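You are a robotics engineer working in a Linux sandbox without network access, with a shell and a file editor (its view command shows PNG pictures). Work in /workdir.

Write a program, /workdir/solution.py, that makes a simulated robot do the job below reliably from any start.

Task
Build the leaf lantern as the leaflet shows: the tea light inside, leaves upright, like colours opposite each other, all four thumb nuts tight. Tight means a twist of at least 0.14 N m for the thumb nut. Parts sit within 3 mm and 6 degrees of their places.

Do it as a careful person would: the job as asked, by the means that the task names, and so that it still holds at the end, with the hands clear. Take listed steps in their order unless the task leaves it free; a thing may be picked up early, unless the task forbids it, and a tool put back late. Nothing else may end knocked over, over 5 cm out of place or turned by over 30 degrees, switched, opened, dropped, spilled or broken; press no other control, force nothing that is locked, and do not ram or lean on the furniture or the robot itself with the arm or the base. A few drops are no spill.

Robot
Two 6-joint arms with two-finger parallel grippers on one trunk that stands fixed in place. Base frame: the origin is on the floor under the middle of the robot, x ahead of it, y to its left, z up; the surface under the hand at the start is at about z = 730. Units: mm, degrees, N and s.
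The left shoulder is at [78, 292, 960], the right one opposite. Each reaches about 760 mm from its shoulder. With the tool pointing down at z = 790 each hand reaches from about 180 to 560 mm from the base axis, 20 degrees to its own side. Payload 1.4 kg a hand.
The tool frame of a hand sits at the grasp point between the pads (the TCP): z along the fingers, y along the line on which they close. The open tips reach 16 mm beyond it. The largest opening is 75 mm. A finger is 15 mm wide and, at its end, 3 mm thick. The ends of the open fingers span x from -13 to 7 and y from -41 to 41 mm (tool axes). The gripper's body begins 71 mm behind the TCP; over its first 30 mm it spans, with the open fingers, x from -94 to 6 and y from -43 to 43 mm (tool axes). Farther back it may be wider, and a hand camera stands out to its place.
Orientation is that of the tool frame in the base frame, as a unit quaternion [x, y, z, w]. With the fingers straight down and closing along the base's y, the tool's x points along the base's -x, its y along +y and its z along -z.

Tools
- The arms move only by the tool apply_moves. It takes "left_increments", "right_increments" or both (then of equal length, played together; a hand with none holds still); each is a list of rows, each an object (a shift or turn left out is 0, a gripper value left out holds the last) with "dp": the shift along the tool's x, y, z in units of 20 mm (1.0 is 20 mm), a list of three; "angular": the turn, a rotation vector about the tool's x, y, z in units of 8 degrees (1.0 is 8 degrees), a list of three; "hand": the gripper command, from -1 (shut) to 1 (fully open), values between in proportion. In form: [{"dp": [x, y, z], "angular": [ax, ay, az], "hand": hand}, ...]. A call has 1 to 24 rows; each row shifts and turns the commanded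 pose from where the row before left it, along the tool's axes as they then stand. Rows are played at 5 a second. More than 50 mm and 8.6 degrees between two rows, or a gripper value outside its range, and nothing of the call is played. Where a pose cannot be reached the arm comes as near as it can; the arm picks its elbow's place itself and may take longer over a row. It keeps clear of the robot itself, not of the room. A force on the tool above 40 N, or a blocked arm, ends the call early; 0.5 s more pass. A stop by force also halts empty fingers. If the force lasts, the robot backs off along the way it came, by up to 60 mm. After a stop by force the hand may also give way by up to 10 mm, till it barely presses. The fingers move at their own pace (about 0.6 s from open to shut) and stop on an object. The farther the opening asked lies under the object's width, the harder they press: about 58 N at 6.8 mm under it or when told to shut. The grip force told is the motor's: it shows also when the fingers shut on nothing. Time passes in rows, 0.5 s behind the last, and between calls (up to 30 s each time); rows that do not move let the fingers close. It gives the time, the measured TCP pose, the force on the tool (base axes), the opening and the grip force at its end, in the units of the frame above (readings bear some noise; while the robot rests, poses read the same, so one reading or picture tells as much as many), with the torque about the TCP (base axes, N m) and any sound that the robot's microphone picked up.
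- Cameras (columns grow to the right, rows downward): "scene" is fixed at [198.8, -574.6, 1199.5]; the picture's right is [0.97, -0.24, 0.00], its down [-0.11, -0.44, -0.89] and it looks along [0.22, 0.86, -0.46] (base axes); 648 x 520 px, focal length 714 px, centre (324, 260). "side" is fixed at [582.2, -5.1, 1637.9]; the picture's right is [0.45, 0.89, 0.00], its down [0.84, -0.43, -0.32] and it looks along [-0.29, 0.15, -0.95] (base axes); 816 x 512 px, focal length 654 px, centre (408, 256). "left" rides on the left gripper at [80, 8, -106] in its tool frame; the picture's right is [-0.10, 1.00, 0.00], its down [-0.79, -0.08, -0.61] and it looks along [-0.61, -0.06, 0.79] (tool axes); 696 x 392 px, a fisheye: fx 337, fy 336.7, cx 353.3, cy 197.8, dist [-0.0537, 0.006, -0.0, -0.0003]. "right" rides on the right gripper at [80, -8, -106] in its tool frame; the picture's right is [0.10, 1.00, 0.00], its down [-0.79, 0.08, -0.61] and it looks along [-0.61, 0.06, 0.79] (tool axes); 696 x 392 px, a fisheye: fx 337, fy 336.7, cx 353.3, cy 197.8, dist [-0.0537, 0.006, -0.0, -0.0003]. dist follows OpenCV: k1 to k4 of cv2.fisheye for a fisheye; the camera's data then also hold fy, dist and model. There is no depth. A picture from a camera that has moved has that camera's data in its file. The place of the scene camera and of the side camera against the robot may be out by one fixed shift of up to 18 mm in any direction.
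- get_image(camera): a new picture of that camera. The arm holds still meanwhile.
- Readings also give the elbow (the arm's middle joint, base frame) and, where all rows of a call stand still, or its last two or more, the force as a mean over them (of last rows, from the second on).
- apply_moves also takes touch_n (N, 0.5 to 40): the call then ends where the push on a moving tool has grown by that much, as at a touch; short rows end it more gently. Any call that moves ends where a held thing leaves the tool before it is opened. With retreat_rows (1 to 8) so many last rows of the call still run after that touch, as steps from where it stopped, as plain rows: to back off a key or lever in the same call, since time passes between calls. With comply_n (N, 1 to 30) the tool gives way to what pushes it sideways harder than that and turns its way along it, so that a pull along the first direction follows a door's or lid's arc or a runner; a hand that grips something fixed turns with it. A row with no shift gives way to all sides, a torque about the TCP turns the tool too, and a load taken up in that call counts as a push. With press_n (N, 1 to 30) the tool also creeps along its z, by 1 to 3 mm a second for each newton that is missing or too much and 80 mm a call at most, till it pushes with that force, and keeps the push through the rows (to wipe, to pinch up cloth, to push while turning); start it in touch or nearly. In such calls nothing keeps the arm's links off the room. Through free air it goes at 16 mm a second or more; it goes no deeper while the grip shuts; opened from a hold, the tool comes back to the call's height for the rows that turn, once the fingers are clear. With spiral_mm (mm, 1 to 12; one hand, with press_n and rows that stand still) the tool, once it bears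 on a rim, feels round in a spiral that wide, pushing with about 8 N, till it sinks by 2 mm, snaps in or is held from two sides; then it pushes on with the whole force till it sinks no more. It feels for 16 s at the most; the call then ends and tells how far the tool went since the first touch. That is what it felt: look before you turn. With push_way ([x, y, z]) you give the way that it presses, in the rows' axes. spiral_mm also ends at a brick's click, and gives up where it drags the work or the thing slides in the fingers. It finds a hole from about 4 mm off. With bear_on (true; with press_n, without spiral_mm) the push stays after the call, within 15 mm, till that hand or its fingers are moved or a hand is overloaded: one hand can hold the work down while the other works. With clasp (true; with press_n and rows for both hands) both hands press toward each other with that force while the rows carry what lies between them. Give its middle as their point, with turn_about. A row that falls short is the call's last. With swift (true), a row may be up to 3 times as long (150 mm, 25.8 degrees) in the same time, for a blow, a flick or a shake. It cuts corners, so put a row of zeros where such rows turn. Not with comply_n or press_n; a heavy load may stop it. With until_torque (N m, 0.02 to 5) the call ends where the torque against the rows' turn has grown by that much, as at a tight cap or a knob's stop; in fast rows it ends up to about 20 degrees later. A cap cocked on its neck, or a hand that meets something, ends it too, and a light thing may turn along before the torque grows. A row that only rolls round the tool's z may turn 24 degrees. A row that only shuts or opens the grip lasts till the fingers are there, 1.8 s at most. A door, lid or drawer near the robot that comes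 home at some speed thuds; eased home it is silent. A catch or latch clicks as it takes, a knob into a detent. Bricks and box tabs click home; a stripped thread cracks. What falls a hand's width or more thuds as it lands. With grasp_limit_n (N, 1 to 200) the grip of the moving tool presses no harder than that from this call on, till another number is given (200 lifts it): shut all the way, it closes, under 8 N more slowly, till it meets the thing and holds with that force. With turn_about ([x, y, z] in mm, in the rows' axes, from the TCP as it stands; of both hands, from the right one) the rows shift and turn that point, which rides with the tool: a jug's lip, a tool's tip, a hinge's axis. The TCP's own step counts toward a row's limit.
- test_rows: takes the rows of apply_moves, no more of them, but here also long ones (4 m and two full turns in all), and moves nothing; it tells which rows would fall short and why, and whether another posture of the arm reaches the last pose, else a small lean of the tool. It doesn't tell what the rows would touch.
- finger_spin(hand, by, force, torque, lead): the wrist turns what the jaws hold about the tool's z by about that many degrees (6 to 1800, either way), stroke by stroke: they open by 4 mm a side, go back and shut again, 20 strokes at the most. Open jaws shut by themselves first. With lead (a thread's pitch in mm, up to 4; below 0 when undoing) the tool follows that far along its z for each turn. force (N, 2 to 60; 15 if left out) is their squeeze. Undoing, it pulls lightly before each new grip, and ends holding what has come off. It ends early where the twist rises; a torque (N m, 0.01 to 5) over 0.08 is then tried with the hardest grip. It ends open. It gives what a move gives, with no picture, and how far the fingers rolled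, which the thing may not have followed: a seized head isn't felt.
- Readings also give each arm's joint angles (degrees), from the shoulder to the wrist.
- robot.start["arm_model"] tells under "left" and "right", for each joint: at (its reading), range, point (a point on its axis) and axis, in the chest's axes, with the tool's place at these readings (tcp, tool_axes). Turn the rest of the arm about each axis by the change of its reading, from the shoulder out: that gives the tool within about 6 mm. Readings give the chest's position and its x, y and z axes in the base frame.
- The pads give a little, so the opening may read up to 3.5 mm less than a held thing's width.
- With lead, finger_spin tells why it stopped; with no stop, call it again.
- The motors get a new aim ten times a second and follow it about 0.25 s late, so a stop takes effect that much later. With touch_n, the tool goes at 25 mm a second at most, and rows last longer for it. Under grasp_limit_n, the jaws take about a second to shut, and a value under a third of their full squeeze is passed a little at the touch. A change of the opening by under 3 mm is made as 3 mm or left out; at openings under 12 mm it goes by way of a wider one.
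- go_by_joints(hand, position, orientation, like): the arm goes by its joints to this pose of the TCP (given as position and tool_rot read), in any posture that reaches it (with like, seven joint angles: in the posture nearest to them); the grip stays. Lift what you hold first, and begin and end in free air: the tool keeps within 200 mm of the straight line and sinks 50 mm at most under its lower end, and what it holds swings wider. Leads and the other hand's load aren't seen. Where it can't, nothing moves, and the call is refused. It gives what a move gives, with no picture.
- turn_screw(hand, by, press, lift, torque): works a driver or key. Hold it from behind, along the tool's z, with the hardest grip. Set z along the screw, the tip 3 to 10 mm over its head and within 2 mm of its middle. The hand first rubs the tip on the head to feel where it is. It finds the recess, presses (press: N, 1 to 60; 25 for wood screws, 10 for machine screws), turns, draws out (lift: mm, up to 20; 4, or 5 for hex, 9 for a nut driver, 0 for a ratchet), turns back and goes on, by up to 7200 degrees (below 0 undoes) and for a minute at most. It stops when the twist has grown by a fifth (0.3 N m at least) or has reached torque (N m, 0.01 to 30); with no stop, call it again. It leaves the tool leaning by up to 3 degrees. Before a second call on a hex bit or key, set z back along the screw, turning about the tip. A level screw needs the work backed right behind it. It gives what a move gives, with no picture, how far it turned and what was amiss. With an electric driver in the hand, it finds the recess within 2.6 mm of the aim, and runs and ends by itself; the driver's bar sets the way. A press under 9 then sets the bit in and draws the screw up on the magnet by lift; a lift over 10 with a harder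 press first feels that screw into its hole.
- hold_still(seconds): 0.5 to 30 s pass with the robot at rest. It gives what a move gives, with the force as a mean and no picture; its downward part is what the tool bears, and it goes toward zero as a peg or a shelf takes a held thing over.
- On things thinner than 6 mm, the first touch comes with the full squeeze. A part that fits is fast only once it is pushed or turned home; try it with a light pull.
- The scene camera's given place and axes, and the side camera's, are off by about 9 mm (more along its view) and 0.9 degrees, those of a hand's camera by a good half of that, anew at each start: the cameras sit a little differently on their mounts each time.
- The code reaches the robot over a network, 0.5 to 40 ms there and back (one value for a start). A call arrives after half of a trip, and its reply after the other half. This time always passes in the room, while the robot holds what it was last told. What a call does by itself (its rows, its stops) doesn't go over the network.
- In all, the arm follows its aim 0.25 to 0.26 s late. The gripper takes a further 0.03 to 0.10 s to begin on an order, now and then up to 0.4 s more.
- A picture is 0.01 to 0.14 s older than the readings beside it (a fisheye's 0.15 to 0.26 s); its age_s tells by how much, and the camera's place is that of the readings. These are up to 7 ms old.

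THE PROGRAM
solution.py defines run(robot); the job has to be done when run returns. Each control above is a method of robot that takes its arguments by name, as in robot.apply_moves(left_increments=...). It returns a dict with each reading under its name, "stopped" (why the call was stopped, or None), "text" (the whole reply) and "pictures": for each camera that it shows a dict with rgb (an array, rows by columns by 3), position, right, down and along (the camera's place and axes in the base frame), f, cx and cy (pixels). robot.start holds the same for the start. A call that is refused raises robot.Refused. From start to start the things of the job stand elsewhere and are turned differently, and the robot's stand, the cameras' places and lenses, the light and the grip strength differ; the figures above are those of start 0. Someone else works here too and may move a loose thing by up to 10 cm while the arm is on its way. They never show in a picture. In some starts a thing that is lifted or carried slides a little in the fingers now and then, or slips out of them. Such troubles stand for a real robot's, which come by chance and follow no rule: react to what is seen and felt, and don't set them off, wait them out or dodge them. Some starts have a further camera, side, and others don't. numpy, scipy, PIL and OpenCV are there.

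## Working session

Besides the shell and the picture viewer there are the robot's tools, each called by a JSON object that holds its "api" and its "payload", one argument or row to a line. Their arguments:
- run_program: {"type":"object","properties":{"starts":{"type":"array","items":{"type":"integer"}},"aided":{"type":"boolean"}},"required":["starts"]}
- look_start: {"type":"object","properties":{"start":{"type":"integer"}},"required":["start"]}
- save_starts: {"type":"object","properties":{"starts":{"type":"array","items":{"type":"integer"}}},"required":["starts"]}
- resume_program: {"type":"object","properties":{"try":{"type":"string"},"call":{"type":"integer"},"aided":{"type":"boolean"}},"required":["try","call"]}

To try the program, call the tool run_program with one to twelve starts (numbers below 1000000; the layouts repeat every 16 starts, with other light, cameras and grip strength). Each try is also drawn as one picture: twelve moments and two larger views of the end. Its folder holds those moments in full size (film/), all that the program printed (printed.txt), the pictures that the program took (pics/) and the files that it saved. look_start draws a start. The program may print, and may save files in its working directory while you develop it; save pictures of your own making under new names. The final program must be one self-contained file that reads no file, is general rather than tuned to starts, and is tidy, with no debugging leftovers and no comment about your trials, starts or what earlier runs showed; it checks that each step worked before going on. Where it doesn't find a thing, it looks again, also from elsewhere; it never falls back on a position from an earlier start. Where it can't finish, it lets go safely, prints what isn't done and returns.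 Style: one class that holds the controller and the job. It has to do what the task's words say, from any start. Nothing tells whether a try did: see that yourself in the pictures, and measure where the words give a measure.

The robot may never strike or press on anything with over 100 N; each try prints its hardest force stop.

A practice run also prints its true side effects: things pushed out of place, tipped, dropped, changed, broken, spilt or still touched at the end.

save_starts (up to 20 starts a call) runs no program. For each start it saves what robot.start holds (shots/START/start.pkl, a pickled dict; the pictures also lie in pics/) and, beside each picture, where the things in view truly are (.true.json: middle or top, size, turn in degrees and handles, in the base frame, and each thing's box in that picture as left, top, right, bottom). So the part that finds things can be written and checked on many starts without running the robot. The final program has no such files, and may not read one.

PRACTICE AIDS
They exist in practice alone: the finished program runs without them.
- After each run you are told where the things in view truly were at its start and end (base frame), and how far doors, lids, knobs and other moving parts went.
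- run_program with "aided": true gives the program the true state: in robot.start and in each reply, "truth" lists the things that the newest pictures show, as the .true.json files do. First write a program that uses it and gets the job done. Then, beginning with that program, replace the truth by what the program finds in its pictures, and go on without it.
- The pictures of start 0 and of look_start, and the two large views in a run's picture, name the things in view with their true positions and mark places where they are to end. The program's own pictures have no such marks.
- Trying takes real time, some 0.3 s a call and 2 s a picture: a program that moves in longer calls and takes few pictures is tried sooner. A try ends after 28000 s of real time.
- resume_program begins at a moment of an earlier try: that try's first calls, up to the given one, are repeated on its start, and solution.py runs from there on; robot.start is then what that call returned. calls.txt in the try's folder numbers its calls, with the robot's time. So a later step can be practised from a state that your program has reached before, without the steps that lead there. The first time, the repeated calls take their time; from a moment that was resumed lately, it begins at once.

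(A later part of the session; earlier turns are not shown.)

```bash
cd /workdir; cat src/d_vision.py; cat src/f_survey.py
```

```text
    # ------------------------------------------------------------------------ seeing

    def add(self, name, form, local, parent=None, slack=None):
        self.parts[name] = SimpleNamespace(kind=KINDS.get(name.rstrip("0123")), form=form, local=local, parent=parent, rest=None, slack=slack,
                                           spread=np.zeros((6, 6)), support=0.0, marks=0.0, haunts=[], lost_at=local[:3, 3])

    def chain(self, name):
        while name:
            yield name
            name = self.parts[name].parent

    def family(self, name):
        """The part and all that moves with it."""
        return [other for other in self.parts if name in self.chain(other)]

    def where(self, name):
        frame = np.eye(4)
        for link in self.chain(name):
            frame = self.parts[link].local @ frame
        return frame

    def attach(self, name, parent):
        """From now on the part moves with that parent."""
        part = self.parts[name]
        part.local, part.parent = inverse(self.where(parent)) @ self.where(name), parent

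    def eye(self, view):
        return self.where(view.hand) @ self.arms[view.hand].mount if view.hand else view.eye

    def silhouette(self, view, names, margin):
        """The pixels that these parts cover, with a margin."""
        covered = np.zeros(view.inside.shape, np.uint8)
        for name in names:
            for body in self.parts[name].form.solids:
                points = place(inverse(self.eye(view)) @ self.where(name), body.points)
                points = (points[:, None, None] + np.linspace(0, 1, 5)[:, None] * (points[:, None] - points[:, None, None])).reshape(-1, 3)
                points = points[points[:, 2] > 0.3 * length(points)]
                if len(points) > 2:
                    cv2.fillConvexPoly(covered, cv2.convexHull(project(view.lens, points).astype(np.int32)), 1)
        return cv2.dilate(covered, np.ones((2 * margin + 1,) * 2)) > 0

    def freeze(self, view):
        """Keeps a view good for later, when its hand has moved on."""
        view.inside = (cv2.erode(view.inside.astype(np.uint8), np.ones((7, 7))) > 0) & ~self.silhouette(view, HANDS, 3)
        view.eye, view.hand = self.eye(view), None
        return view

    @staticmethod
    def develop(hand, picture):
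        rgb = picture["rgb"].astype(np.float32)
        rows, columns = np.indices(rgb.shape[:2])
        inside = np.hypot(columns - picture["cx"], rows - picture["cy"]) < 0.99 * picture["f"]
        inside[:3], inside[-3:], inside[:, :3], inside[:, -3:] = False, False, False, False
        return SimpleNamespace(hand=hand, lens=picture, rgb=rgb, inside=inside)

    def in_sight(self, view, points, through=None):
        """Pixels of the points, and which of them the picture shows, if it could see through that part."""
        eye = self.eye(view)
        pixels = project(view.lens, place(inverse(eye), points))
        height, width = view.inside.shape
        cells = np.clip(pixels.round().astype(int), 0, [width - 1, height - 1])
        shown = view.inside[cells[:, 1], cells[:, 0]]
        for name, part in self.parts.items():
            if name in HANDS and not view.hand or name == through:
                continue
            frame = inverse(self.where(name))
            rest = np.nonzero(shown)[0]
            local, origin = place(frame, points[rest]), place(frame, eye[:3, 3])
            blocked = hidden(part.form, origin, local, -0.4)
            if name in HANDS:
                near = length(local) < 40
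                blocked |= ~near & hidden(part.form, origin, local, 1.5)
            shown[rest[blocked]] = False
        return pixels, shown

    def match(self, view, names, reach):
        """Pairs the samples on the outlines of these parts with edges found within reach pixels."""
        eye = self.eye(view)
        rows, owners = [], []
        for name in names:
            frame, form = self.where(name), self.parts[name].form
            points, tangents, outward, dark = outline(form, place(inverse(frame), eye[:3, 3]))
            rows.append(np.hstack([points, place(frame, points), tangents @ frame[:3, :3].T, outward @ frame[:3, :3].T, dark[:, None]]))
            owners += [name] * len(points)
        rows, owners = np.vstack(rows), np.array(owners)
        pixels, shown = self.in_sight(view, rows[:, 3:6])
        local, points, tangents, outward, dark = np.split(rows[shown], [3, 6, 9, 12], 1)
        pixels, owners, dark = pixels[shown], owners[shown], dark[:, 0] > 0
        if not len(pixels):
            return None
        along, outside = (project(view.lens, place(inverse(eye), points + 0.2 * way)) - pixels for way in (tangents, outward))
        density = np.minimum(length(along) / 0.2, 1.0)
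        along = unit(along)
        across = along[:, ::-1] * [1, -1]
        across[(across * outside).sum(1) < 0] *= -1
        crease = length(outward) == 0

        # A crease close beside another edge would be mistaken for it.
        a, b = cKDTree(pixels).query_pairs(max(3.5, min(reach, 6)), output_type="ndarray").T
        beside = (np.abs((along[a] * along[b]).sum(1)) > 0.9) & (np.abs(((pixels[a] - pixels[b]) * across[a]).sum(1)) > 0.6)
        crowded = np.zeros(len(pixels), bool)
        crowded[a[beside]] = crowded[b[beside]] = True

        steps = np.arange(-reach - 1.25, reach + 1.3, 0.5)
        profile = 0
        for slide in (-0.8, 0, 0.8):
            spots = (pixels[:, None] + steps[:, None] * across[:, None] + slide * along[:, None]).astype(np.float32)
            profile = profile + cv2.remap(view.rgb, spots, None, cv2.INTER_CUBIC, borderMode=cv2.BORDER_REPLICATE) / 3
        light = (np.maximum(profile, 0) / 255) ** 2.2
        change = profile[:, 3:] - profile[:, :-3]
        slope, contrast = length(light[:, 3:] - light[:, :-3]), length(change)[:, 1:-1]
        offsets = (steps[3:] + steps[:-3])[1:-1] / 2
        peak = (slope[:, 1:-1] >= slope[:, :-2]) & (slope[:, 1:-1] > slope[:, 2:])
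        brighter = np.maximum(change[..., 0], change[..., 0] - change[..., 2])[:, 1:-1] > 0
        peak &= np.where((dark & ~crease)[:, None], brighter | (contrast < 15), True)
        peak &= np.where((dark & crease)[:, None], contrast < 60, True)
        score = peak * np.sqrt(contrast) * np.exp(-0.5 * (offsets / reach) ** 2)
        index, best = np.arange(len(pixels)), score.argmax(1)
        low, top, high = (slope[index, best + k] for k in range(3))
        offset = offsets[best] + 0.25 * (low - high) / np.minimum(low - 2 * top + high, -1e-9)
        strength = np.where(score.max(1) > 0, contrast[index, best], 0)
        usable = ~(crease & crowded)
        weight = usable * (strength > 5) * density * np.minimum(strength / 20, 1) ** 2
        return SimpleNamespace(view=view, owners=owners, local=local, across=across, weight=weight, telling=usable * density * ~crease,
                               pixels=pixels + np.clip(offset, -reach - 1, reach + 1)[:, None] * across)

    def misfit(self, marks, free):
        """Distances from the outlines to their edges, in pixels, and how they change with the free poses."""
        eye = self.eye(marks.view)
        points = np.zeros_like(marks.local)
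        links = {}
        for name in set(marks.owners):
            own = marks.owners == name
            points[own] = place(self.where(name), marks.local[own])
            for link in self.chain(name):
                links[link] = links.get(link, 0) + own
        links[marks.view.hand] = links.get(marks.view.hand, 0) - np.ones(len(points))
        pixels = project(marks.view.lens, place(inverse(eye), points + np.vstack([np.zeros(3), 0.01 * np.eye(3)])[:, None]))
        errors = ((pixels - marks.pixels) * marks.across).sum(-1)
        gradient = (errors[1:] - errors[0]).T / 0.01
        jacobian = np.zeros((len(points), len(free), 6))
        for slot, name in enumerate(free):
            if name in links:
                frame = self.where(name)
                pull = gradient @ frame[:3, :3] * links[name][:, None]
                jacobian[:, slot] = np.hstack([pull, np.radians(np.cross(place(inverse(frame), points), pull))])
        return errors[0], jacobian.reshape(len(points), -1)

    def fit(self, views, priors, names, reaches):
        """Moves parts and hands until the outlines of the named parts lie on the edges in the pictures.

        priors gives, for each one that may move, its likeliest pose and the covariance of that."""
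        stiffness = block_diag(*[np.linalg.inv(spread) for _, spread in priors.values()])
        for reach in reaches:
            found = [marks for marks in (self.match(view, names, reach) for view in views) if marks]
            tolerance = max(0.5, reach / 4)
            for _ in range(3):
                normal = stiffness.copy()
                pull = stiffness @ np.concatenate([twist_between(mean, self.parts[name].local) for name, (mean, _) in priors.items()])
                for marks in found:
                    errors, jacobian = self.misfit(marks, priors)
                    weight = marks.weight / (1 + (errors / tolerance) ** 2) ** 1.5 / (1.5 * tolerance) ** 2
                    normal += jacobian.T @ (jacobian * weight[:, None])
                    pull += jacobian.T @ (weight * errors)
                for name, step in zip(priors, np.linalg.solve(normal, -pull).reshape(-1, 6)):
                    self.parts[name].local = nudged(self.parts[name].local, step)
        spread = np.linalg.inv(normal)
        for slot, name in enumerate(priors):
            self.parts[name].spread = spread[6 * slot:6 * slot + 6, 6 * slot:6 * slot + 6]
        agreed = [(marks, (np.abs(self.misfit(marks, priors)[0]) < 1.0) & (marks.weight > 0)) for marks in found]
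        for name in names:
            part = self.parts[name]
            part.marks = sum((marks.telling * (marks.owners == name)).sum() for marks in found)
            part.support = sum((marks.telling * good * (marks.owners == name)).sum() for marks, good in agreed) / max(part.marks, 1e-9)
        return found

    def snap(self, hand):
        return self.develop(hand, self.robot.get_image(camera=hand)["pictures"][hand])

    def study(self, views, names, reaches=(6, 3, 2), slack=None):
        """Fits the hands and the named parts to the views, and teaches the arms' models what that shows."""
        hands = [view.hand for view in views if view.hand]
        priors = {hand: self.expected(hand) for hand in hands}
        for name in names:
            part = self.parts[name]
            give = (slack or {}).get(name, part.slack)
            held = part.parent in HANDS
            priors[name] = (part.local if part.rest is None else part.rest,
                            carried_spread(inverse(part.local) @ pose(PAD) if held else np.eye(4), give))
        found = self.fit(views, priors, ["board", *names], reaches)
        if self.parts["board"].support < 0.65 and self.follow_board(views, priors, names):
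            priors.update({hand: self.expected(hand) for hand in hands})
            found = self.fit(views, priors, ["board", *names], reaches)
        if self.parts["board"].support > 0.55:
            for hand in hands:
                self.learn(hand, *priors[hand])
        return found

    def follow_board(self, views, priors, names):
        """The board lies loose on the table. Where it fits badly, sees whether it has slid, and returns whether so."""
        board, before = self.parts["board"], self.parts["board"].support
        if board.marks < 40:
            return False
        kept = {name: copy(part) for name, part in self.parts.items()}
        self.note(self.reply)
        self.fit(views, {"board": (board.local, np.diag(np.square([8, 8, 0.3, 0.1, 0.1, 1.5])))}, ["board"], (24, 16, 10, 6, 3, 2))
        slide = inverse(upright([*board.local[:2, 3], 0], yaw_of(board.local)))
        slid = board.support > max(0.75, before + 0.2) and np.diag(board.spread)[:2].max() < 1
        for name, part in kept.items():
            vars(self.parts[name]).update(vars(part))
        if slid:
            for arm in self.arms.values():
                arm.stand = slide @ arm.stand
            self.parts["platform"].local = slide @ self.parts["platform"].local
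            self.note(self.reply)
            for name in names:
                self.parts[name].local = priors[name][0]
        return slid

    def agreement(self, name):
        """Share of the outlines of a part and its family that lay on edges at the last fit, and how much of them was in sight."""
        parts = [self.parts[other] for other in self.family(name)]
        marks = sum(part.marks for part in parts)
        return sum(part.support * part.marks for part in parts) / max(marks, 1e-9), marks

    def regain(self, views, name, guesses):
        """Tries other poses for a part that fits badly. Returns whether one was clearly better."""
        part = self.parts[name]
        spread = carried_spread(inverse(part.local) @ pose(PAD) if part.parent in HANDS else np.eye(4), 3 * np.array(part.slack))
        best, before = (self.agreement(name)[0] + 0.1, part.local), part.local
        for guess in guesses:
            part.local = guess
            self.fit(views, {name: (guess, spread)}, self.family(name), (8, 4, 2))
            share, marks = self.agreement(name)
            if share > max(best[0], 0.55) and marks > 20:
                best = (share, part.local)
        part.local = best[1]
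        return part.local is not before

    # ------------------------------------------------------------------------ getting to know the place

    def calibrate_camera(self, hand, views):
        """Finds how the camera sits on the hand from the fingers, the only thing that stays dark in all views."""
        view = self.develop(hand, dict(views[0].lens, rgb=np.max([view.rgb for view in views], 0)))
        self.arms[hand].mount = inverse(self.reading(hand)) @ camera_pose(views[-1].lens)
        parts, self.parts = self.parts, {}
        self.add(hand, shape([]), np.eye(4))
        self.add("fingers", shape([("edge", parts[hand].form.edges)], dark=True), np.eye(4), hand)
        self.fit([view], {"fingers": (np.eye(4), np.diag(np.square([3.5] * 3 + [0.35] * 3)))}, ["fingers"], (25, 16, 8, 4, 2))
        fingers, self.parts = self.parts["fingers"], parts
        if fingers.support > 0.8:
            self.arms[hand].mount = inverse(fingers.local) @ self.arms[hand].mount
        return fingers.support > 0.8

    def lay_out(self, board):
        """Makes this pose of the board the origin of the job's frame."""
        for arm in self.arms.values():
            arm.stand = inverse(board) @ arm.stand
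        self.note(self.reply)
        self.add("board", board_shape(), np.eye(4))
        self.add("room", room_shape(), np.eye(4))
        self.add("platform", platform_shape(), inverse(board))
        self.add("base", base_shape(), pose(MAT), slack=FLAT)
        for k in range(4):
            self.add(f"post{k}", post_shape(), pose([-50, 150 + 55 * k, 0]), slack=[0.5, 0.5, 0.05, 0.2, 0.2, 1.5])
            self.add(f"pane{k}", pane_shape(), nudged(RACK_SLOTS[k].frame, [0, 0, 0, -2, 0, 0]), slack=[1.5, 0.7, 0.05, 1.5, 0.05, 0.7])
            for name in (f"post{k}", f"pane{k}"):
                self.parts[name].rest = self.parts[name].local
        for name in ("roof", "dome", "light", *NUTS):
            self.add(name, KINDS[name.rstrip("0123")].form, np.eye(4))
            self.missing[name] = self.parts.pop(name)

    def lock_on(self, view):
        """Fits a view whose pose is still rough. Returns whether the board fits."""
        hand, landmarks = view.hand, ["board", "base", *(f"post{k}" for k in range(4))]
        prior = self.expected(hand)
        best = (0.0, prior[0])
        for start in (prior[0], inverse(self.spot_board(view)[1]) @ prior[0]):
            for reaches in ((24, 16, 10, 6), ()):
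                self.parts[hand].local = start
                if reaches:
                    self.fit([view], {hand: prior}, ["board"], reaches)
                self.fit([view], {hand: prior}, landmarks, (12, 8, 5, 3, 2))
                agreement = sum(self.parts[name].support * self.parts[name].marks for name in landmarks)
                if agreement > best[0] and self.parts["board"].support > 0.7:
                    best = (agreement, self.parts[hand].local)
        self.parts[hand].local = best[1]
        if best[0] > 60:
            self.fit([view], {hand: prior}, landmarks, (2,))
            self.learn(hand, *prior)
        return best[0] > 60

    def get_bearings(self, hand, shots):
        """Finds where the arm stands against the board from pairs of a reply and a view. Returns the views that fit."""
        self.note(shots[-1][0])
        if not self.calibrate_camera(hand, [view for _, view in shots]):
            return []
        views = []
        if "board" not in self.parts:
            spotted = []
            for reply, view in shots:
                self.note(reply)
                spotted.append(self.spot_board(view))
            self.lay_out(max(spotted, key=lambda entry: entry[0])[1])
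        for last in (False, True):
            self.arms[hand].spread = np.diag(ARM_DOUBT ** 2) / (9 if last else 1)
            for reply, view in shots:
                self.note(reply)
                if self.lock_on(view) and last:
                    views.append(self.freeze(copy(view)))
                    self.parts["platform"].local = self.arms[hand].stand
        return views

    def survey(self):
        """Calibrates both hands, and finds the board and all that lies on it."""
        shots = {hand: [] for hand in HANDS}
        for hand in HANDS:
            self.run_rows(hand, [mirrored(hand, *REST)], 75)
        for vantages in (VANTAGES[:7], VANTAGES[7:]):
            views = {}
            for hand in HANDS:
                for vantage in vantages:
                    self.run_rows(hand, [mirrored(hand, *vantage)])
                    shots[hand].append((self.reply, self.snap(hand)))
                views[hand] = self.get_bearings(hand, shots[hand])
                self.run_rows(hand, [mirrored(hand, *REST)])
            if min(map(len, views.values())) >= 4:
                views = views["left"] + views["right"]
                if all([self.locate(name, views, False) for name in list(self.missing)]) or len(shots["left"]) == len(VANTAGES):
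                    self.study(views, ["base", *POSTS, *PANES])
                    self.red = set(sorted(PANES, key=lambda name: self.redness(name, views))[2:])
                    return
        raise self.Trouble("the cameras on the hands do not find the work board")
```

```bash
cd /workdir; cat src/e_find.py
```

```text
    # ------------------------------------------------------------------------ finding things

    def plan_view(self, view, frame, half_x, half_y, cell):
        """The picture laid onto the level plane of the frame, and where that plane can be seen."""
        xs, ys = np.arange(-half_x, half_x + cell / 2, cell), np.arange(-half_y, half_y + cell / 2, cell)
        grid = np.stack(np.broadcast_arrays(xs[:, None], ys, 0.0), -1)
        pixels = project(view.lens, place(inverse(self.eye(view)) @ frame, grid)).astype(np.float32)
        seen = cv2.remap(view.inside.astype(np.uint8), pixels, None, cv2.INTER_NEAREST) > 0
        return SimpleNamespace(rgb=cv2.remap(view.rgb, pixels, None, cv2.INTER_LINEAR), inside=seen, pixels=pixels, grid=grid, cell=cell, frame=frame)

    @staticmethod
    def materials(view):
        """Where a view shows wood, the green mat, black, white or brass, judged against the wood."""
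        red, green, blue = np.moveaxis(2.2 * np.log(cv2.GaussianBlur(view.rgb, (0, 0), 0.7) + 4), -1, 0)
        tones = np.stack([green, green - red, blue - green], -1)
        warm = view.inside & (tones[..., 1] < -0.2) & (view.rgb[..., 0] > 100)
        if warm.sum() < 50:
            warm = np.ones_like(warm)
        level, greener, bluer = np.moveaxis(tones - np.median(tones[warm], 0), -1, 0)
        kinds = {"wood": (level > -0.8) & (np.abs(greener) < 0.25) & (np.abs(bluer) < 0.5),
                 "mat": (level < -0.7) & (greener > 0.22) & (bluer < 0.45),
                 "black": (level < -1.3) & (greener > 0.15) & (bluer >= 0.45) | (level < -2.4) & (bluer > 0.1),
                 "white": (level > -0.6) & (greener > 0.2) & (bluer > 0.45),
                 "brass": (bluer < -0.35) & (greener < 0.3)}
        return {kind: (found & view.inside).astype(np.float32) for kind, found in kinds.items()}

    @staticmethod
    def best_square(plan, layers, yaws):
        """The place and yaw at which square bands (map, from, to) are best filled, and how well."""
        reach = int(1.42 * max(outer for _, _, outer in layers) / plan.cell)
        offsets = np.stack(np.meshgrid(*[np.arange(-reach, reach + 1) * plan.cell] * 2, indexing="ij"), -1)
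        best = (-1.0, None)
        for yaw in yaws:
            distance = np.abs(offsets @ turn(Z * yaw)[:2, :2]).max(-1)
            score = 1.0
            for layer, inner, outer in layers:
                band = ((distance >= inner) & (distance < outer)).astype(np.float32)
                filled, seen = (cv2.filter2D(image, -1, band / band.sum(), borderType=cv2.BORDER_CONSTANT)
                                for image in (layer, plan.inside.astype(np.float32)))
                score = score * np.maximum(filled, 0) / (seen + 0.15) * 1.15
            cell = np.unravel_index(score.argmax(), score.shape)
            if score[cell] > best[0]:
                best = (score[cell], plan.frame @ upright(plan.grid[cell], yaw))
        return best

    def spot_board(self, view):
        """Score and pose of the board, as far as the pose of the view's hand is right."""
        plan = self.plan_view(self.freeze(copy(view)), self.arms[view.hand].stand @ upright([450, 0, BOARD_TOP]), 300, 400, 4)
        kinds = self.materials(plan)
        score, middle = self.best_square(plan, [(kinds["mat"] + kinds["black"], 0, 70), (kinds["mat"], 70, 93), (kinds["wood"], 100, 120)],
                                         range(-20, 21, 4))
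        return score, middle @ pose(-MAT * [1, 1, 0])

    def edge_map(self, views, frame, half_x, half_y):
        """Edges that the views agree on in the level plane of the frame, as complex numbers of twice their direction."""
        total, weights = 0j, 0.3
        for view in views:
            plan = self.plan_view(view, frame, half_x, half_y, CELL)
            detail = np.minimum(np.minimum(*(length(np.gradient(plan.pixels, axis=axis)) for axis in (0, 1))), 1.5)
            along_x, along_y = np.gradient(cv2.GaussianBlur(np.log(plan.rgb + 15), (0, 0), 0.8), axis=(0, 1))
            slope = along_x + 1j * along_y
            weight = plan.inside * detail ** 2
            total = total + weight * (slope ** 2).sum(-1) / ((np.abs(slope) ** 2).sum(-1) + 0.05 ** 2)
            weights = weights + weight
        return total / weights, plan.grid

    def candidates(self, views, stance, centre, half_x, half_y):
        """Scores and poses, best first, at which a part might stand upright within that area."""
        edges, grid = self.edge_map(views, pose([*centre[:2], stance.height]), half_x + stance.radius, half_y + stance.radius)
        size = int(stance.radius / CELL) + 2
        scores = []
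        for yaw in stance.yaws:
            points, tangents = (stance.edges[:, k:k + 3] @ turn(Z * yaw).T for k in (0, 3))
            stencil = np.zeros((2 * size + 1,) * 2, complex)
            np.add.at(stencil, tuple((points[:, :2] / CELL + size).round().astype(int).T), -(tangents @ [1, 1j, 0]) ** 2 / len(points))
            scores.append(sum(cv2.filter2D(np.float32(share(edges)), -1, share(stencil), borderType=cv2.BORDER_CONSTANT) for share in (np.real, np.imag)))
        score, yaw = np.max(scores, 0), np.array(stance.yaws)[np.argmax(scores, 0)]
        peaks = np.argwhere((score == cv2.dilate(score, np.ones((9, 9)))) & (score > 0.2))
        found = [(score[i, j], upright(grid[i, j] + [*centre[:2], 0], yaw[i, j])) for i, j in peaks]
        return sorted(found, key=lambda entry: -entry[0])

    def evidence(self, view, material):
        """For each pixel: 1 where it shows this material on no known thing of it, -1 where nothing of it can be, else 0."""
        shows = self.materials(view)[material] > 0
        known = [name for name in self.parts if name not in HANDS]
        alike = [name for name in known if (self.parts[name].kind or KINDS["base"]).material == material and name != "room"]
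        return np.float32(shows & ~self.silhouette(view, alike, 2)) - (~shows & view.inside & ~self.silhouette(view, known, 0))

    def fallen(self, kind, views):
        """Poses, best first, in which a part that has fallen anyhow would show its colour where the views do."""
        chance, ground = np.random.default_rng(0), self.skyline(0)
        maps = [cv2.GaussianBlur(self.evidence(view, kind.material), (0, 0), 1.2) for view in views]
        body = kind.skin[::len(kind.skin) // 150 + 1] - kind.middle

        def weight(points):
            total = 0
            for view, evidence in zip(views, maps):
                cells = np.clip(project(view.lens, place(inverse(view.eye), points)).round().astype(int), 0, np.array(evidence.shape[::-1]) - 1)
                total = total + np.minimum(*(factor * evidence[cells[..., 1], cells[..., 0]] for factor in (1, 2)))
            return total

        def rested(trials):
            """Places, rotations and scores for rows of x, y, yaw, lean and spin, each let down onto what stands there."""
            rotations = Rotation.from_euler("ZXZ", trials[:, 2:], degrees=True).as_matrix().transpose(0, 2, 1)
            places = trials[:, None, :3] * [1, 1, 0]
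            points = places + (body - unit(body)) @ rotations
            places[:, 0, 2] = (ground(points) - (body @ rotations)[..., 2]).max(1)
            return places[:, 0], rotations.transpose(0, 2, 1), weight(places + (kind.paint - kind.middle) @ rotations).mean(1)

        cells = np.mgrid[-BOARD[0] - 40:BOARD[0] + 60:4, -BOARD[1] - 60:BOARD[1] + 60:4, TABLE + 2:160:4].reshape(3, -1).T
        cells = cells[cells[:, 2] > ground(cells)]
        odds = np.maximum(weight(cells) - 1.2, 0) ** 3
        if not odds.any():
            return []
        count, free = 5000, not kind.small
        trials = np.c_[chance.choice(cells[:, :2], count, p=odds / odds.sum()), chance.uniform(0, 360, count), chance.choice(kind.leans, count), np.zeros(count)]
        trials[::2, 3:] += free * chance.uniform(-1, 1, (count // 2, 2)) * [70, 20]
        trials[:, :2] -= Rotation.from_euler("ZXZ", trials[:, 2:], degrees=True).apply(chance.choice(kind.paint - kind.middle, count))[:, :2]
        scores = rested(trials)[2]
        for kept, rounds, step in ((1500, 8, 8), (500, 16, 4), (200, 30, 2)):
            order = np.argsort(-scores)[:kept]
            trials, scores = trials[order], scores[order]
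            for _ in range(rounds):
                others = trials + step * chance.normal(size=(kept, 5)) * (chance.random((kept, 5)) < 0.5) * [0.7, 0.7, 1, free, 2 * free]
                better = (found := rested(others)[2]) > scores
                trials[better], scores[better] = others[better], found[better]
        frames = []
        for middle, rotation, score in sorted(zip(*rested(trials)), key=lambda entry: -entry[2]):
            frame = pose(middle, rotation) @ pose(-kind.middle)
            ends = place(frame, kind.middle + [[0, 0, -25], [0, 0, 25]])
            if score > 0.3 * scores.max() and all(length(ends - other).max() > 9 for other, _ in frames):
                frames.append((ends, frame))
        return [frame for _, frame in frames[:24]]

    def settle(self, kind, frame):
        """Pose and slack of a part found in this pose: laid flat, where it is nearly so and on level ground."""
        lean = min(kind.leans, key=lambda lean: abs(lean - lean_of(frame)))
        axis = np.cross(Z, frame[:3, 2]) if 0 < lean < 180 else frame[:3, 0]
        rotation = turn(Z * np.degrees(np.arctan2(axis[1], axis[0]))) @ turn(X * lean)
        flat = pose(place(frame, kind.middle), rotation) @ pose(-kind.middle)
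        points = place(flat, kind.skin)
        heights = self.skyline(0)(points[points[:, 2] < points[:, 2].min() + 1])
        if abs(lean - lean_of(frame)) < 4 and np.ptp(heights) == 0 and abs(points[:, 2].min() - heights[0]) < 10:
            return lying(None, shifted(flat, (heights[0] - points[:, 2].min()) * Z), (FLAT.reshape(2, 3) @ np.abs(rotation)).ravel())
        return lying(None, frame, PROPPED)

    def locate(self, name, views, anyhow=True):
        """Looks for a missing part in these views: where it has been, upright on the table, and lying anyhow. Returns whether it is found."""
        part, kind, taken = self.missing[name], self.missing[name].kind, self.skyline(2)
        frames = [frame for _, frame in self.candidates(views, kind.stance, [0, 0], *(BOARD + 25)) if taken(frame[:3, 3]) < 5] if kind.stance else []
        frames = frames[:4] + (self.fallen(kind, views) if anyhow else [])
        guesses = [(0.12, haunt) for haunt in part.haunts] + [(0, self.settle(kind, frame)) for frame in frames]
        shows, self.parts[name], best = [self.materials(view)[kind.material] for view in views], part, (0.45, None)
        for bonus, guess in guesses:
            vars(part).update(guess)
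            doubt = carried_spread(pose(kind.middle), np.multiply(part.slack, [3, 3, 3, 6, 6, 6]))
            self.fit(views, {name: (part.local, doubt)}, [name], (6, 4, 3, 2, 2))
            sights = [self.in_sight(view, place(self.where(name), kind.paint), name) for view in views]
            colours = np.concatenate([image[tuple(pixels[shown].round().astype(int).T[::-1])] for image, (pixels, shown) in zip(shows, sights)])
            score = part.support * part.marks / (part.marks + 8) * min(1, colours.sum() / (0.8 * len(colours) + 5)) + bonus
            if score > best[0]:
                best = (score, dict(guess, local=part.local, rest=part.local if part.slack is PROPPED else part.rest))
        if best[1] is None:
            del self.parts[name]
            return False
        vars(part).update(best[1])
        del self.missing[name]
        return True

    def lose(self, name, reason):
        """Notes that a part's place is no longer known."""
        part = self.parts[name]
        if part.parent not in HANDS:
            part.haunts = [lying(part.parent, part.local, part.slack, part.rest)]
        if name != "base":
            part.lost_at = place(self.where(name), part.kind.middle)
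            self.missing[name] = self.parts.pop(name)
        else:
            self.attach(name, None)
        raise self.Trouble(f"the {part.kind.title} {reason}")

    def viewpoints(self, point):
        """Hands and poses to look from: first round about the point, then all over the table."""
        skylines, near = [self.skyline(margin, floor=40) for margin in (10, 15)], []
        for bearing in (180, 100, 260, 140, 220):
            way = turn(Z * bearing) @ X
            options = [(self.strain(hand, goal, 0, 75, skylines), hand, goal) for hand in HANDS for distance, tilt in ((70, 0), (120, 12), (190, 28))
                       for goal in [pointing([*point[:2], 165] + distance * way, bearing + 180, tilt)]]
            cost, hand, goal = min(options, key=lambda option: option[0])
            if cost < np.inf:
                near.append((hand, goal))
        return near + [(hand, self.true_pose(hand, mirrored(hand, *vantage))) for hand in HANDS for vantage in VANTAGES]

    def view_from(self, hand, goal):
        self.travel(hand, goal, 75)
        view = self.snap(hand)
        self.study([view], ["base"], (10, 6, 3, 2))
        return self.freeze(view)

    def search(self, name):
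        """Looks for a missing part from one place after another."""
        views = []
        for hand, goal in self.viewpoints(self.missing[name].lost_at):
            views.append(self.view_from(hand, goal))
            if len(views) % 4 == 0 and self.locate(name, views):
                return
        raise self.Trouble(f"the {self.missing[name].kind.title} is nowhere to be seen")

    def redness(self, name, views):
        """How much redder than green the leaf on a pane looks."""
        points, total, weights = place(self.where(name), [[x, 0, z] for x in range(-18, 19, 3) for z in range(36, 76, 3)]), 0.0, 1e-9
        for view in views:
            normal = self.where(name)[:3, 1]
            facing = unit(self.eye(view)[:3, 3] - points[0]) @ normal
            pixels, shown = self.in_sight(view, points + 2 * np.sign(facing) * normal)
            red, green, _ = view.rgb[tuple(pixels[shown].round().astype(int).T[::-1])].T
            total, weights = total + facing ** 2 * ((red - green) / (red + green + 20)).sum(), weights + facing ** 2 * shown.sum()
        return total / weights
```

```bash
cd /workdir; cat src/g_plan.py
```

```text
    # ------------------------------------------------------------------------ choosing how to take a part

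    def strain(self, hand, goal, rise, opening, skylines):
        """How awkward it is to come down to this pose from rise mm above; infinite where that can't be done."""
        goals = [shifted(goal, height * Z) for height in (rise, 0)]
        reading = self.reading_for(hand, goal, 1)
        joints = [joints_of(hand, shifted(reading, height * Z)) for height in (rise, 0)]
        margin = min(margin for _, margin in joints)
        if margin < 4 or meets_robot(reading, opening):
            return np.inf
        failures = sum(length(twist_between(goal, barred) / [1, 1, 5, 0.3, 0.3, 0.3]) < 30 for other, barred in self.barred if other == hand)
        cramped = [self.headroom(gripper_skin(opening), goals, skyline) < 0.5 for skyline in skylines]
        if cramped[0] or failures > 1:
            return np.inf
        platform = inverse(self.where("platform"))
        blind = hidden(self.parts["platform"].form, (platform @ goals[0] @ self.arms[hand].mount)[:3, 3], place(platform, [goal[:3, 3]]), 0)
        across = max(0, 40 - SIDE[hand] * (platform @ goal)[1, 3]) / 25
        return max(0, 30 - margin) / 4 + abs(joints[1][0][5]) / 40 + across + 3 * sum(cramped) + 8 * blind[0] + 8 * failures

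    def skylines(self, *without, extra=()):
        return [self.skyline(margin, without, extra=extra) for margin in (1, 3, 6)]

    def seat_pose(self, seat):
        return self.where(seat.parent) @ seat.frame

    def best_turn(self, hand, name, grip, seat, skylines, opening):
        """Strain and pose of the part for the easiest of the like ways in which it can sit in the seat, held with this grip."""
        kind, options = self.parts[name].kind, []
        lean = leaning(kind, grip) if seat.free else None
        for spin in [upright([0, 0, 0], yaw) @ lean for yaw in range(0, 360, 30)] if seat.free else kind.turns:
            frame, strain = self.seat_pose(seat) @ spin, 0.0
            for yaw in range(0, seat.sweep + 1, 30):
                if strain < np.inf:
                    strain = max(strain, self.strain(hand, frame @ upright([0, 0, 0], -yaw) @ grip, seat.hover, opening, skylines))
            options.append((strain, spin))
        return min(options, key=lambda option: option[0])

    def plan(self, name, target, limit=np.inf, grips=None):
        """The hand and the grip that best take the part from where it is to the target seat; its cost is the limit if none does better."""
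        part, kind, skylines = self.parts[name], self.parts[name].kind, self.skylines(name)
        source, best = seat(np.eye(4), hover=kind.rise, parent=name), SimpleNamespace(cost=limit, hand=None)
        held = part.parent in HANDS
        for cost, grip in [(0, inverse(part.local))] if held else sorted(grips or kind.grips, key=lambda entry: entry[0]):
            for hand in [part.parent] if held else HANDS:
                if cost < best.cost:
                    first, spin = (0, np.eye(4)) if held else self.best_turn(hand, name, grip, source, skylines, kind.opening)
                    if cost + first < best.cost:
                        second, last_spin = self.best_turn(hand, name, squared(grip), target, skylines, kind.release)
                        if cost + first + second < best.cost:
                            end = self.seat_pose(target) @ last_spin
                            best = SimpleNamespace(cost=cost + first + second, name=name, hand=hand, grip=spin @ grip, end=end, goal=end @ squared(grip))
        return best

    def plan_righting(self, name):
        """How to take a part that has fallen over: from above, with the fingers slanted toward its foot as far as may be."""
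        kind, skylines, options = self.parts[name].kind, self.skylines(name), []
        flips = [np.eye(4), pose(POST_HEIGHT * Z, turn(X * 180))][:1 + (name in POSTS)]
        for flip, spin, tilt in product(flips, kind.turns, range(-175, 180, 5)):
            frame = self.where(name) @ flip @ spin
            tool = frame @ grip(kind.waist, tilt)
            if tool[2, 2] < -0.6 and abs(tool[2, 1]) < (0.14 if kind.small else 0.72) and (kind.small or abs(tilt) < 85):
                lift = max(0, 1.5 - self.headroom(gripper_skin(kind.opening), [tool], skylines[0]))
                tool = shifted(tool, lift * Z)
                options += [SimpleNamespace(cost=abs(tilt - 10) / 4 + lift / 2 + self.strain(hand, tool, kind.rise, kind.opening, skylines),
                                            hand=hand, frame=frame, grip=inverse(frame) @ tool) for hand in HANDS if lift < 9]
        spots = list(islice(self.free_spots(name), 20))
        for option in sorted(options, key=lambda option: option.cost):
            if option.cost < np.inf and any(self.best_turn(option.hand, name, option.grip, spot, skylines, kind.release)[0] < 12 for spot in spots):
                return option
        raise self.Trouble(f"no hand can take the {kind.title} from where it has fallen")

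    def ease(self, name, frame, skylines):
        """The least cost of taking the part from this pose."""
        kind, best = self.parts[name].kind, np.inf
        for cost, grip in sorted(kind.grips, key=lambda entry: entry[0]):
            for hand in HANDS:
                if cost < best:
                    best = min(best, cost + self.best_turn(hand, name, grip, seat(frame, hover=kind.rise, parent=None), skylines, kind.opening)[0])
        return best

    def lookout(self, hand, work):
        """A pose from which the hand can watch the lantern, across the line of sight of the other one at work there."""
        skylines, best = [self.skyline(margin) for margin in (8, 15)], (np.inf, None)
        sight = unit((work[0] @ self.arms[OTHER[hand]].mount)[:2, 2])
        for distance in (190, 220, 260):
            for bearing in SIDE[hand] * np.arange(60, 166, 15):
                way = turn(Z * bearing) @ X
                goal = pointing(self.where("base")[:3, 3] + distance * way + (130 + 0.35 * distance) * Z, bearing + 180, 30)
                cost = distance / 15 + 12 * (way[:2] @ sight) ** 2 - 3 * (length(goal[:3, 3] - self.where(hand)[:3, 3]) < 12)
                cost += self.strain(hand, goal, 0, 75, skylines)
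                if cost < best[0] and self.gaps(hand, [goal], work).min() > 36:
                    best = (cost, goal)
        return best[1]

    def plan_strokes(self, name, pinned):
        """How one hand can turn a nut in long and easy strokes; if pinned, while the other one's fingertips hold the roof down.

        A stroke is a whole number of the nut's eight flats."""
        axis, skylines, best = self.rod_axis(name, NUT_DOWN + 1.5), self.skylines(name), SimpleNamespace(cost=np.inf)
        yaws = np.arange(0, 360, 15)
        for hand in HANDS:
            pins = [(tilt / 10 + self.strain(OTHER[hand], pin, 20, 0, skylines), pin)
                    for spot in PIN_SPOTS if pinned and length(place(self.where("base"), spot) - axis[:3, 3]) > 100
                    for tilt in (10, 25, 40) for yaw in yaws[::2] for pin in [self.where("base") @ pose(spot) @ grip_above(2.5, tilt, yaw)]]
            pins = [(cost, pin) for cost, pin in pins if cost < np.inf] + [(40, self.true_pose(OTHER[hand], mirrored(OTHER[hand], *REST)))]
            for tilt in (0, 10, 20, 30):
                grip = grip_above(NUT_GRIP, tilt)
                goals = [axis @ upright([0, 0, 0], yaw) @ grip for yaw in yaws]
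                gaps = self.gaps(hand, goals, [pin for _, pin in pins], (34, 0))
                strains = np.c_[[self.strain(hand, goal, 20, 34, skylines) for goal in goals]] + np.where(gaps < 12, np.inf, np.maximum(35 - gaps, 0) / 5)
                for flats in (1, 2, 3, 4):
                    costs = np.max([np.roll(strains, k, 0) for k in range(3 * flats + 1)], 0) + [cost for cost, _ in pins] + tilt / 10 + 30 / flats
                    first, choice = np.unravel_index(costs.argmin(), costs.shape)
                    if costs.min() < best.cost:
                        best = SimpleNamespace(cost=costs.min(), name=name, hand=hand, grip=grip, first=yaws[first], last=yaws[first] - 45 * flats,
                                               pin=pins[choice][1] if choice < len(pins) - 1 else None)
        if best.cost == np.inf:
            raise self.Trouble("no hand can turn the thumb nut there")
        return best

    # ------------------------------------------------------------------------ choosing where to work

    def lane(self, site):
        """The strip of board over which the base slides between its mat and the site."""
        return np.vstack([place(frame, np.c_[rectangle(66, 66), np.full(4, 15)]) for frame in (pose(MAT), self.where("base"), site)])

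    def surroundings(self, name, site):
        """Skylines as they will be when the part's turn comes."""
        lantern = place(pose(MAT) if name == "dome" else site, np.c_[rectangle(66, 66), np.full(4, 135)])
        return self.skylines(name, "base", extra=[lantern])

    def in_lane(self, names, site):
        """Which of these things stand in the way of the base."""
        lane = self.skyline(10, self.parts, extra=[self.lane(site)])
        return [name for name in names if lane(place(self.where(name), skin(self.parts[name].form))).max() > 5]

    def loose(self):
        return [name for name in ("light", *NUTS, "dome") if name in self.parts and not self.parts[name].parent]

    def choose_site(self):
        """Where the lantern can be built with the least trouble: the panes need it within close reach of the hands."""
        base, home, best = self.parts["base"], self.where("base"), (np.inf, None)
        spots = [place(self.where("platform"), [x, y, BOARD_TOP]) for x in (415, 395, 375) for y in range(-40, 61, 20)]
        for site in [home, *(pose(spot * [1, 1, 0]) for spot in spots)]:
            if site is not home and (self.in_lane(["room", "roof", *POSTS, *PANES], site) or site[0, 3] < 72 - BOARD[0]):
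                continue
            cost = (site is not home) * (8 + 4 * len(self.in_lane(self.loose(), site)) + length(site[:3, 3] - home[:3, 3]) / 50)
            base.local = site
            for place_for_pane in PANE_SEATS:
                cost += self.plan(PANES[1], place_for_pane, best[0] - cost).cost if cost < best[0] else 0
            base.local = home
            if cost < best[0]:
                best = (cost, site)
        if best[1] is None:
            raise self.Trouble("there is no place where the hands reach all round the lantern")
        return best[1]

    def free_spots(self, name):
        """Seats on the board for a part that is to be put down, the handiest first."""
        part = self.parts[name]
        if name in PANES:
            others = [self.where(other)[:3, 3] for other in PANES if other in self.parts and other != name]
            yield from (slot for slot in RACK_SLOTS if all(length(slot.frame[:3, 3] - other) > 20 for other in others))
            return
        radius = length(part.kind.skin[:, :2]).max()
        taken, ground = self.skyline(int(radius) + 22, [name], extra=[self.lane(self.site)]), self.skyline(int(radius), self.parts)
        spots = np.mgrid[radius + 12 - BOARD[0]:BOARD[0] - radius:16, radius + 12 - BOARD[1]:BOARD[1] - radius:16, 0:1].reshape(3, -1).T
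        spots = spots[(taken(spots) < 1.5) & (ground(spots) == 0)]
        handy = length(place(inverse(self.where("platform")), spots)[:, :2] - [350, 0])
        spots = spots[np.argsort(length(spots - self.where(name)[:3, 3]) + handy)]
        while len(spots):
            yield seat(upright(spots[0], yaw_of(self.where(name))), hover=part.kind.lift, parent=None, free=True)
            spots = spots[length(spots - spots[0]) > 30]

    def plan_aside(self, name, onward=None):
        """A free spot for the part, and the plan for taking it there. From there it is easily taken, to the onward seat if one is given."""
        part, later, best = self.parts[name], self.surroundings(name, self.site), (np.inf, None, None)
        for count, spot in enumerate(self.free_spots(name)):
            if count > (5 if best[0] < np.inf else 40):
                break
            plan = self.plan(name, spot, best[0])
            if plan.hand:
                self.parts[name] = SimpleNamespace(**dict(vars(part), local=upright(spot.frame[:3, 3], yaw_of(plan.end)), parent=None))
                cost = plan.cost + (self.plan(name, onward, best[0] - plan.cost).cost if onward else self.ease(name, self.where(name), later))
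                self.parts[name] = part
                if cost < best[0] - 0.01:
                    best = (cost, plan, spot)
        return best[1:]
```

```bash
cd /workdir; cat src/h_handle.py
```

```text
    # ------------------------------------------------------------------------ taking and putting

    def stand_by(self, hand, work):
        """Sets the hand to watch the lantern, if there is a place for it clear of the other one's work."""
        goal, self.arms[hand].watching = self.lookout(hand, work), False
        if goal is not None:
            self.travel(hand, goal, 75)
            self.arms[hand].watching = True

    def watch(self, hand, name, reaches=(6, 3, 2), give=1.0):
        """A look at the part and at the lantern. Returns whether the part is seen where it is thought to be."""
        part, base = self.parts[name], self.parts["base"]
        near = length((self.where(name) - self.where("base"))[:2, 3]) < 120
        views = [self.snap(other) for other in ([hand, OTHER[hand]] if near and self.arms[OTHER[hand]].watching else [hand])]
        names = list(dict.fromkeys([name, *self.family("base")]))
        before = part.local
        self.study(views, names, reaches, {name: give * np.array(part.slack)})
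        share, marks = self.agreement("base")
        if share < 0.6 and marks > 60 and not base.parent:
            guesses = [nudged(base.local, [*shift, 0, 0, yaw]) for yaw in (0, -6, 6) for shift in [(0, 0, 0), *(7 * circle(4))]]
            found = self.candidates([self.freeze(copy(view)) for view in views], self.lantern_stance(), base.local[:3, 3], 120, 120)
            guesses += [upright([*frame[:2, 3], base.local[2, 3]], yaw_of(base.local) + wrap(yaw_of(frame) - yaw_of(base.local), 90))
                        for _, frame in found[:4]]
            self.regain(views, "base", guesses)
            self.study(views, names)
        if not part.parent and name != "base" and self.agreement(name)[0] < 0.6:
            if self.regain(views, name, [shifted(before, shift) for shift in [0, *(3 * circle(6)), *(7 * circle(8))]]):
                part.rest = None
            self.study(views, names)
        if part.parent in HANDS and self.agreement(name)[0] < 0.6:
            down = inverse(self.where(hand))[:3, :3] @ -Z
            self.regain(views, name, [pose(PAD + drop * down, turn(angle * Y)) @ pose(-PAD) @ part.local
                                      for drop in (0, 4, 8, 13) for angle in (0, -7, 7, -15, 15)])
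            self.study(views, names)
        return self.agreement(name)[0] > 0.45

    def lantern_stance(self):
        return KINDS["lantern" if "roof" in self.family("base") else "base"].stance

    def steer(self, hand, goal, within=0.7):
        """Short moves until the readings put the hand at the goal. Returns whether any was needed."""
        for count in range(4):
            error = twist_between(goal, self.where(hand))
            if length(error[:3] * np.sqrt(1 - 0.9 * goal[2, :3] ** 2)) < within and length(error[3:]) < 1.2 * within:
                break
            self.correct(hand, goal, 0.8 if length(error) < 4 else 1.0)
            if self.reply[hand + "_force"][2] > 8 or length((self.arms[hand].aim - self.reading(hand))[:2, 3]) > 14:
                self.bar(hand, goal, "is held up by something")
        return count > 0

    def close_on(self, hand, name, squeeze=FULL_SQUEEZE):
        kind = self.parts[name].kind
        self.arms[hand].release = kind.release
        self.set_opening(hand, 0, grasp_limit_n=squeeze)
        if not -min(3, 0.6 * kind.width) < self.width(hand) - kind.width < (4.5 if squeeze == FULL_SQUEEZE else 7):
            self.lose(name, "was not between the fingers")

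    def reach_for(self, hand, name, grip):
        """Brings the open fingers round the part by sight."""
        kind = self.parts[name].kind
        self.make_room(hand, [self.where(name) @ grip])
        self.travel(hand, shifted(self.where(name) @ grip, kind.rise * Z), kind.opening)
        for share, give, reaches in ((1, 3, (12, 6, 3, 2)), (0.45, 1, (6, 3, 2))):
            if share < 1:
                self.correct(hand, shifted(self.where(name) @ grip, share * kind.rise * Z))
            if not self.watch(hand, name, reaches, give):
                self.lose(name, "is not where it was")
        self.correct(hand, self.where(name) @ grip, pace=12)
        self.watch(hand, name)
        self.steer(hand, self.where(name) @ grip, 1.0)

    def pick(self, hand, name, grip):
        """Grips the part where it is seen, and lifts it."""
        part, arm = self.parts[name], self.arms[hand]
        if arm.load == name:
            return
        self.reach_for(hand, name, grip)
        self.handled, part.haunts = name, [lying(part.parent, part.local, part.slack, part.rest)]
        askew, taken = abs(grip[2, 1]) > 0.03, inverse(self.where(name)) @ self.where(hand)
        self.close_on(hand, name, 8 if askew else FULL_SQUEEZE)
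        part.rest = None
        if not askew:
            self.watch(hand, name)
            taken = inverse(self.where(name)) @ self.where(hand)
        part.parent, part.local = hand, inverse(centred(taken, name in POSTS + PANES))
        part.slack, arm.load, arm.held_width = IN_GRIP, name, min(self.width(hand), part.kind.width)
        self.run_rows(hand, [shifted(arm.aim, part.kind.lift * Z)], pace=8 if askew else 15, rest=2)
        if askew:
            if self.width(hand) > part.kind.width + 1.5:
                self.run_rows(hand, [shifted(arm.aim, 12 * Z)], pace=8, rest=2)
            self.run_rows(hand, [], grasp_limit_n=FULL_SQUEEZE)
        self.watch(hand, name, give=2)

    def offset(self, name, seat):
        """How far the part is from the seat, along the axes of what bears that."""
        return (self.where(name) - self.seat_pose(seat))[:3, 3] @ self.where(seat.parent)[:3, :3]

    def over(self, name, seat, shift):
        """Pose of the hand that has its part so far from the seat."""
        return self.where(seat.parent) @ shifted(seat.frame, shift) @ inverse(self.parts[name].local)

    def line_up(self, hand, name, seat, shift, within=0.7):
        """Brings the held part there by sight."""
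        for attempt in range(4):
            if not self.steer(hand, self.over(name, seat, shift), within) and attempt:
                break
            self.watch(hand, name)

    def insert(self, hand, name, seat):
        """Lowers the held part into its seat. Returns the seat, turned as the part now sits in it."""
        part = self.parts[name]
        strain, spin = self.best_turn(hand, name, inverse(part.local), seat, self.skylines(name), part.kind.release)
        seat = copy(seat)
        seat.frame = seat.frame @ spin
        part.haunts[1:] = [seated(seat)] if seat.entry else []
        work = [self.over(name, seat, height * Z) for height in (0, seat.hover, seat.hover + 10)]
        above = work[2] if self.reach(hand, work[2:]) > 3 else work[1]
        self.make_room(hand, work)
        self.travel(hand, above)
        if seat.parent and not self.arms[OTHER[hand]].watching:
            self.stand_by(OTHER[hand], work)
            self.travel(hand, above)
        self.watch(hand, name, (10, 6, 3, 2), 2)
        for trial in [(0, 0, 0), (0, 0, 0), *(0.8 * circle(5))]:
            self.line_up(hand, name, seat, trial + (seat.entry + 3) * Z, 0.7 if seat.entry else 2)
            push = self.offset(name, seat)[2] - max(seat.entry - 6, -2)
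            self.run_rows(hand, [shifted(self.arms[hand].aim, -push * Z)], pace=3)
            self.watch(hand, name)
            offset = self.offset(name, seat)
            if offset[2] < max(seat.entry - 3, 1.7) and (length(offset[:2]) < 1.8 or not seat.sweep):
                break
            self.go(hand, self.over(name, seat, (seat.entry + 5) * Z))
        else:
            self.bar(hand, work[0], f"does not get the {part.kind.title} in")
        for height in (80, 45, 18, 6, -2, -2):
            if height < min(seat.entry - 8, self.offset(name, seat)[2] - 3.5):
                self.correct(hand, self.over(name, seat, height * Z), pace=8 if height > 0 else 3)
                self.watch(hand, name)
                if self.offset(name, seat)[2] > height + 8:
                    break
        if self.offset(name, seat)[2] > 1.8:
            self.bar(hand, work[0], f"does not get the {part.kind.title} right down")
        return seat

    def let_go(self, hand, name, seat):
        """Opens the fingers, draws the hand out, and sees where the part has stayed."""
        part, self.arms[hand].load = self.parts[name], None
        self.attach(name, seat.parent)
        if seat.entry:
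            part.slack, part.rest = SEATED, seat.frame
        elif lean_of(part.local) < 30:
            part.slack = TIPPED if name == "base" else FLAT
            part.local = upright([*part.local[:2, 3], 0 if seat.free else seat.frame[2, 3]], yaw_of(part.local))
        self.set_opening(hand, part.kind.release)
        self.back_off(hand)
        if lean_of(part.local) >= 30 or not self.watch(hand, name, (8, 4, 2)):
            self.lose(name, "has not stayed as it was put")

    def back_off(self, hand):
        """Raises the hand until it is clear of everything, or as far as it reaches."""
        here, bulk, skyline = self.where(hand), self.bulk(hand, self.width(hand)), self.skyline(10, floor=28)
        for height in range(0, 160, 5):
            if self.headroom(bulk, [shifted(here, height * Z)], skyline) > 10 or self.reach(hand, [shifted(here, (height + 5) * Z)]) < 2:
                break
        if height:
            self.go(hand, shifted(here, height * Z), pace=20)

    def take_fallen(self, name):
        part, plan = self.parts[name], self.plan_righting(name)
        part.local, part.rest, part.slack = plan.frame, plan.frame, PROPPED / 2
        self.pick(plan.hand, name, plan.grip)
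        self.back_off(plan.hand)

    def set_aside(self, name, onward=None):
        """Stands a part on a free spot, from where it is easily taken."""
        plan, spot = self.plan_aside(name, onward)
        if not plan and not self.parts[name].parent:
            self.take_fallen(name)
            plan, spot = self.plan_aside(name, onward)
        if not plan:
            raise self.Trouble(f"there is no place to put the {self.parts[name].kind.title} down")
        self.pick(plan.hand, name, plan.grip)
        self.let_go(plan.hand, name, self.insert(plan.hand, name, spot))

    def fetch(self, names, seat):
        """Takes whichever of these parts goes best to the seat; by way of a free spot where no grip suits both ends."""
        for _ in range(3):
            best = SimpleNamespace(cost=np.inf, hand=None)
            names = [self.handled] if self.handled in names else names
            for name in names:
                best = min(best, self.plan(name, seat, best.cost), key=lambda plan: plan.cost)
            if best.hand:
                work = [shifted(best.goal, share * seat.hover * Z) for share in (0, 0.5, 1)]
                self.stand_by(OTHER[best.hand], work + [shifted(self.where(best.name) @ best.grip, height * Z) for height in (0, 60)])
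                self.pick(best.hand, best.name, best.grip)
                return best.hand, best.name
            self.set_aside(min(names, key=lambda name: self.ease(name, self.where(name), self.skylines(name))), seat)
        raise self.Trouble(f"no hand can take the {self.parts[names[0]].kind.title} to its place")

    def drag_base(self, site):
        """Slides the bare base toward the site by the rod that lags most, until the base has swung too far round behind it."""
        base, target = self.parts["base"], seat(site, hover=30, parent=None)
        way = unit((site - base.local)[:3, 3] * [1, 1, 0])
        costs = np.array([cost - way @ (place(site, tool[:3, 3]) / 3 - place(base.local, tool[:3, 3]) / 4.5) for cost, tool in base.kind.grips])
        lags = [(cost, tool) for cost, (_, tool) in zip(costs - costs.min(), base.kind.grips)]
        plan = self.plan("base", target, grips=lags)
        if not plan.hand:
            raise self.Trouble("no hand can move the base")
        self.make_room(plan.hand, [plan.goal])
        self.reach_for(plan.hand, "base", plan.grip)
        self.close_on(plan.hand, "base")
        base.slack, goal, swung = TIPPED, self.where(plan.hand), abs(yaw_of(base.local) - yaw_of(site))
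        for _ in range(30):
            step = (site - base.local)[:3, 3] * [1, 1, 0]
            if length(step) < 4 or abs(yaw_of(base.local) - yaw_of(site)) > max(9, swung + 3):
                break
            goal, before = shifted(goal, step * min(1, 14 / length(step))), self.where(plan.hand)
            self.correct(plan.hand, goal, pace=8)
            base.local = shifted(base.local, (self.where(plan.hand) - before)[:3, 3] * [1, 1, 0])
            self.watch(plan.hand, "base", (14, 8, 4, 2), 4)
        self.let_go(plan.hand, "base", target)

    def carry_lantern(self, site):
        """Carries the closed lantern by its collar, just clear of the board, to the site."""
        base, target = self.parts["base"], seat(site, hover=30, parent=None)
        plan = self.plan("base", target)
        if not plan.hand:
            raise self.Trouble("no hand can move the lantern")
        self.make_room(plan.hand, [plan.goal])
        self.pick(plan.hand, "base", plan.grip)
        start = upright([*self.where("base")[:2, 3], 0], yaw_of(self.where("base")))
        count = int(length(twist_between(start, site)) / 40) + 1
        for step in range(count):
            frame = shifted(between(start, site, (step + 1) / count), base.kind.lift * Z)
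            self.correct(plan.hand, frame @ inverse(base.local), pace=8, swing=3)
            self.watch(plan.hand, "base")
        self.line_up(plan.hand, "base", target, 4 * Z, 0.9)
        self.run_rows(plan.hand, [shifted(self.arms[plan.hand].aim, -9 * Z)], pace=3)
        self.let_go(plan.hand, "base", target)
```

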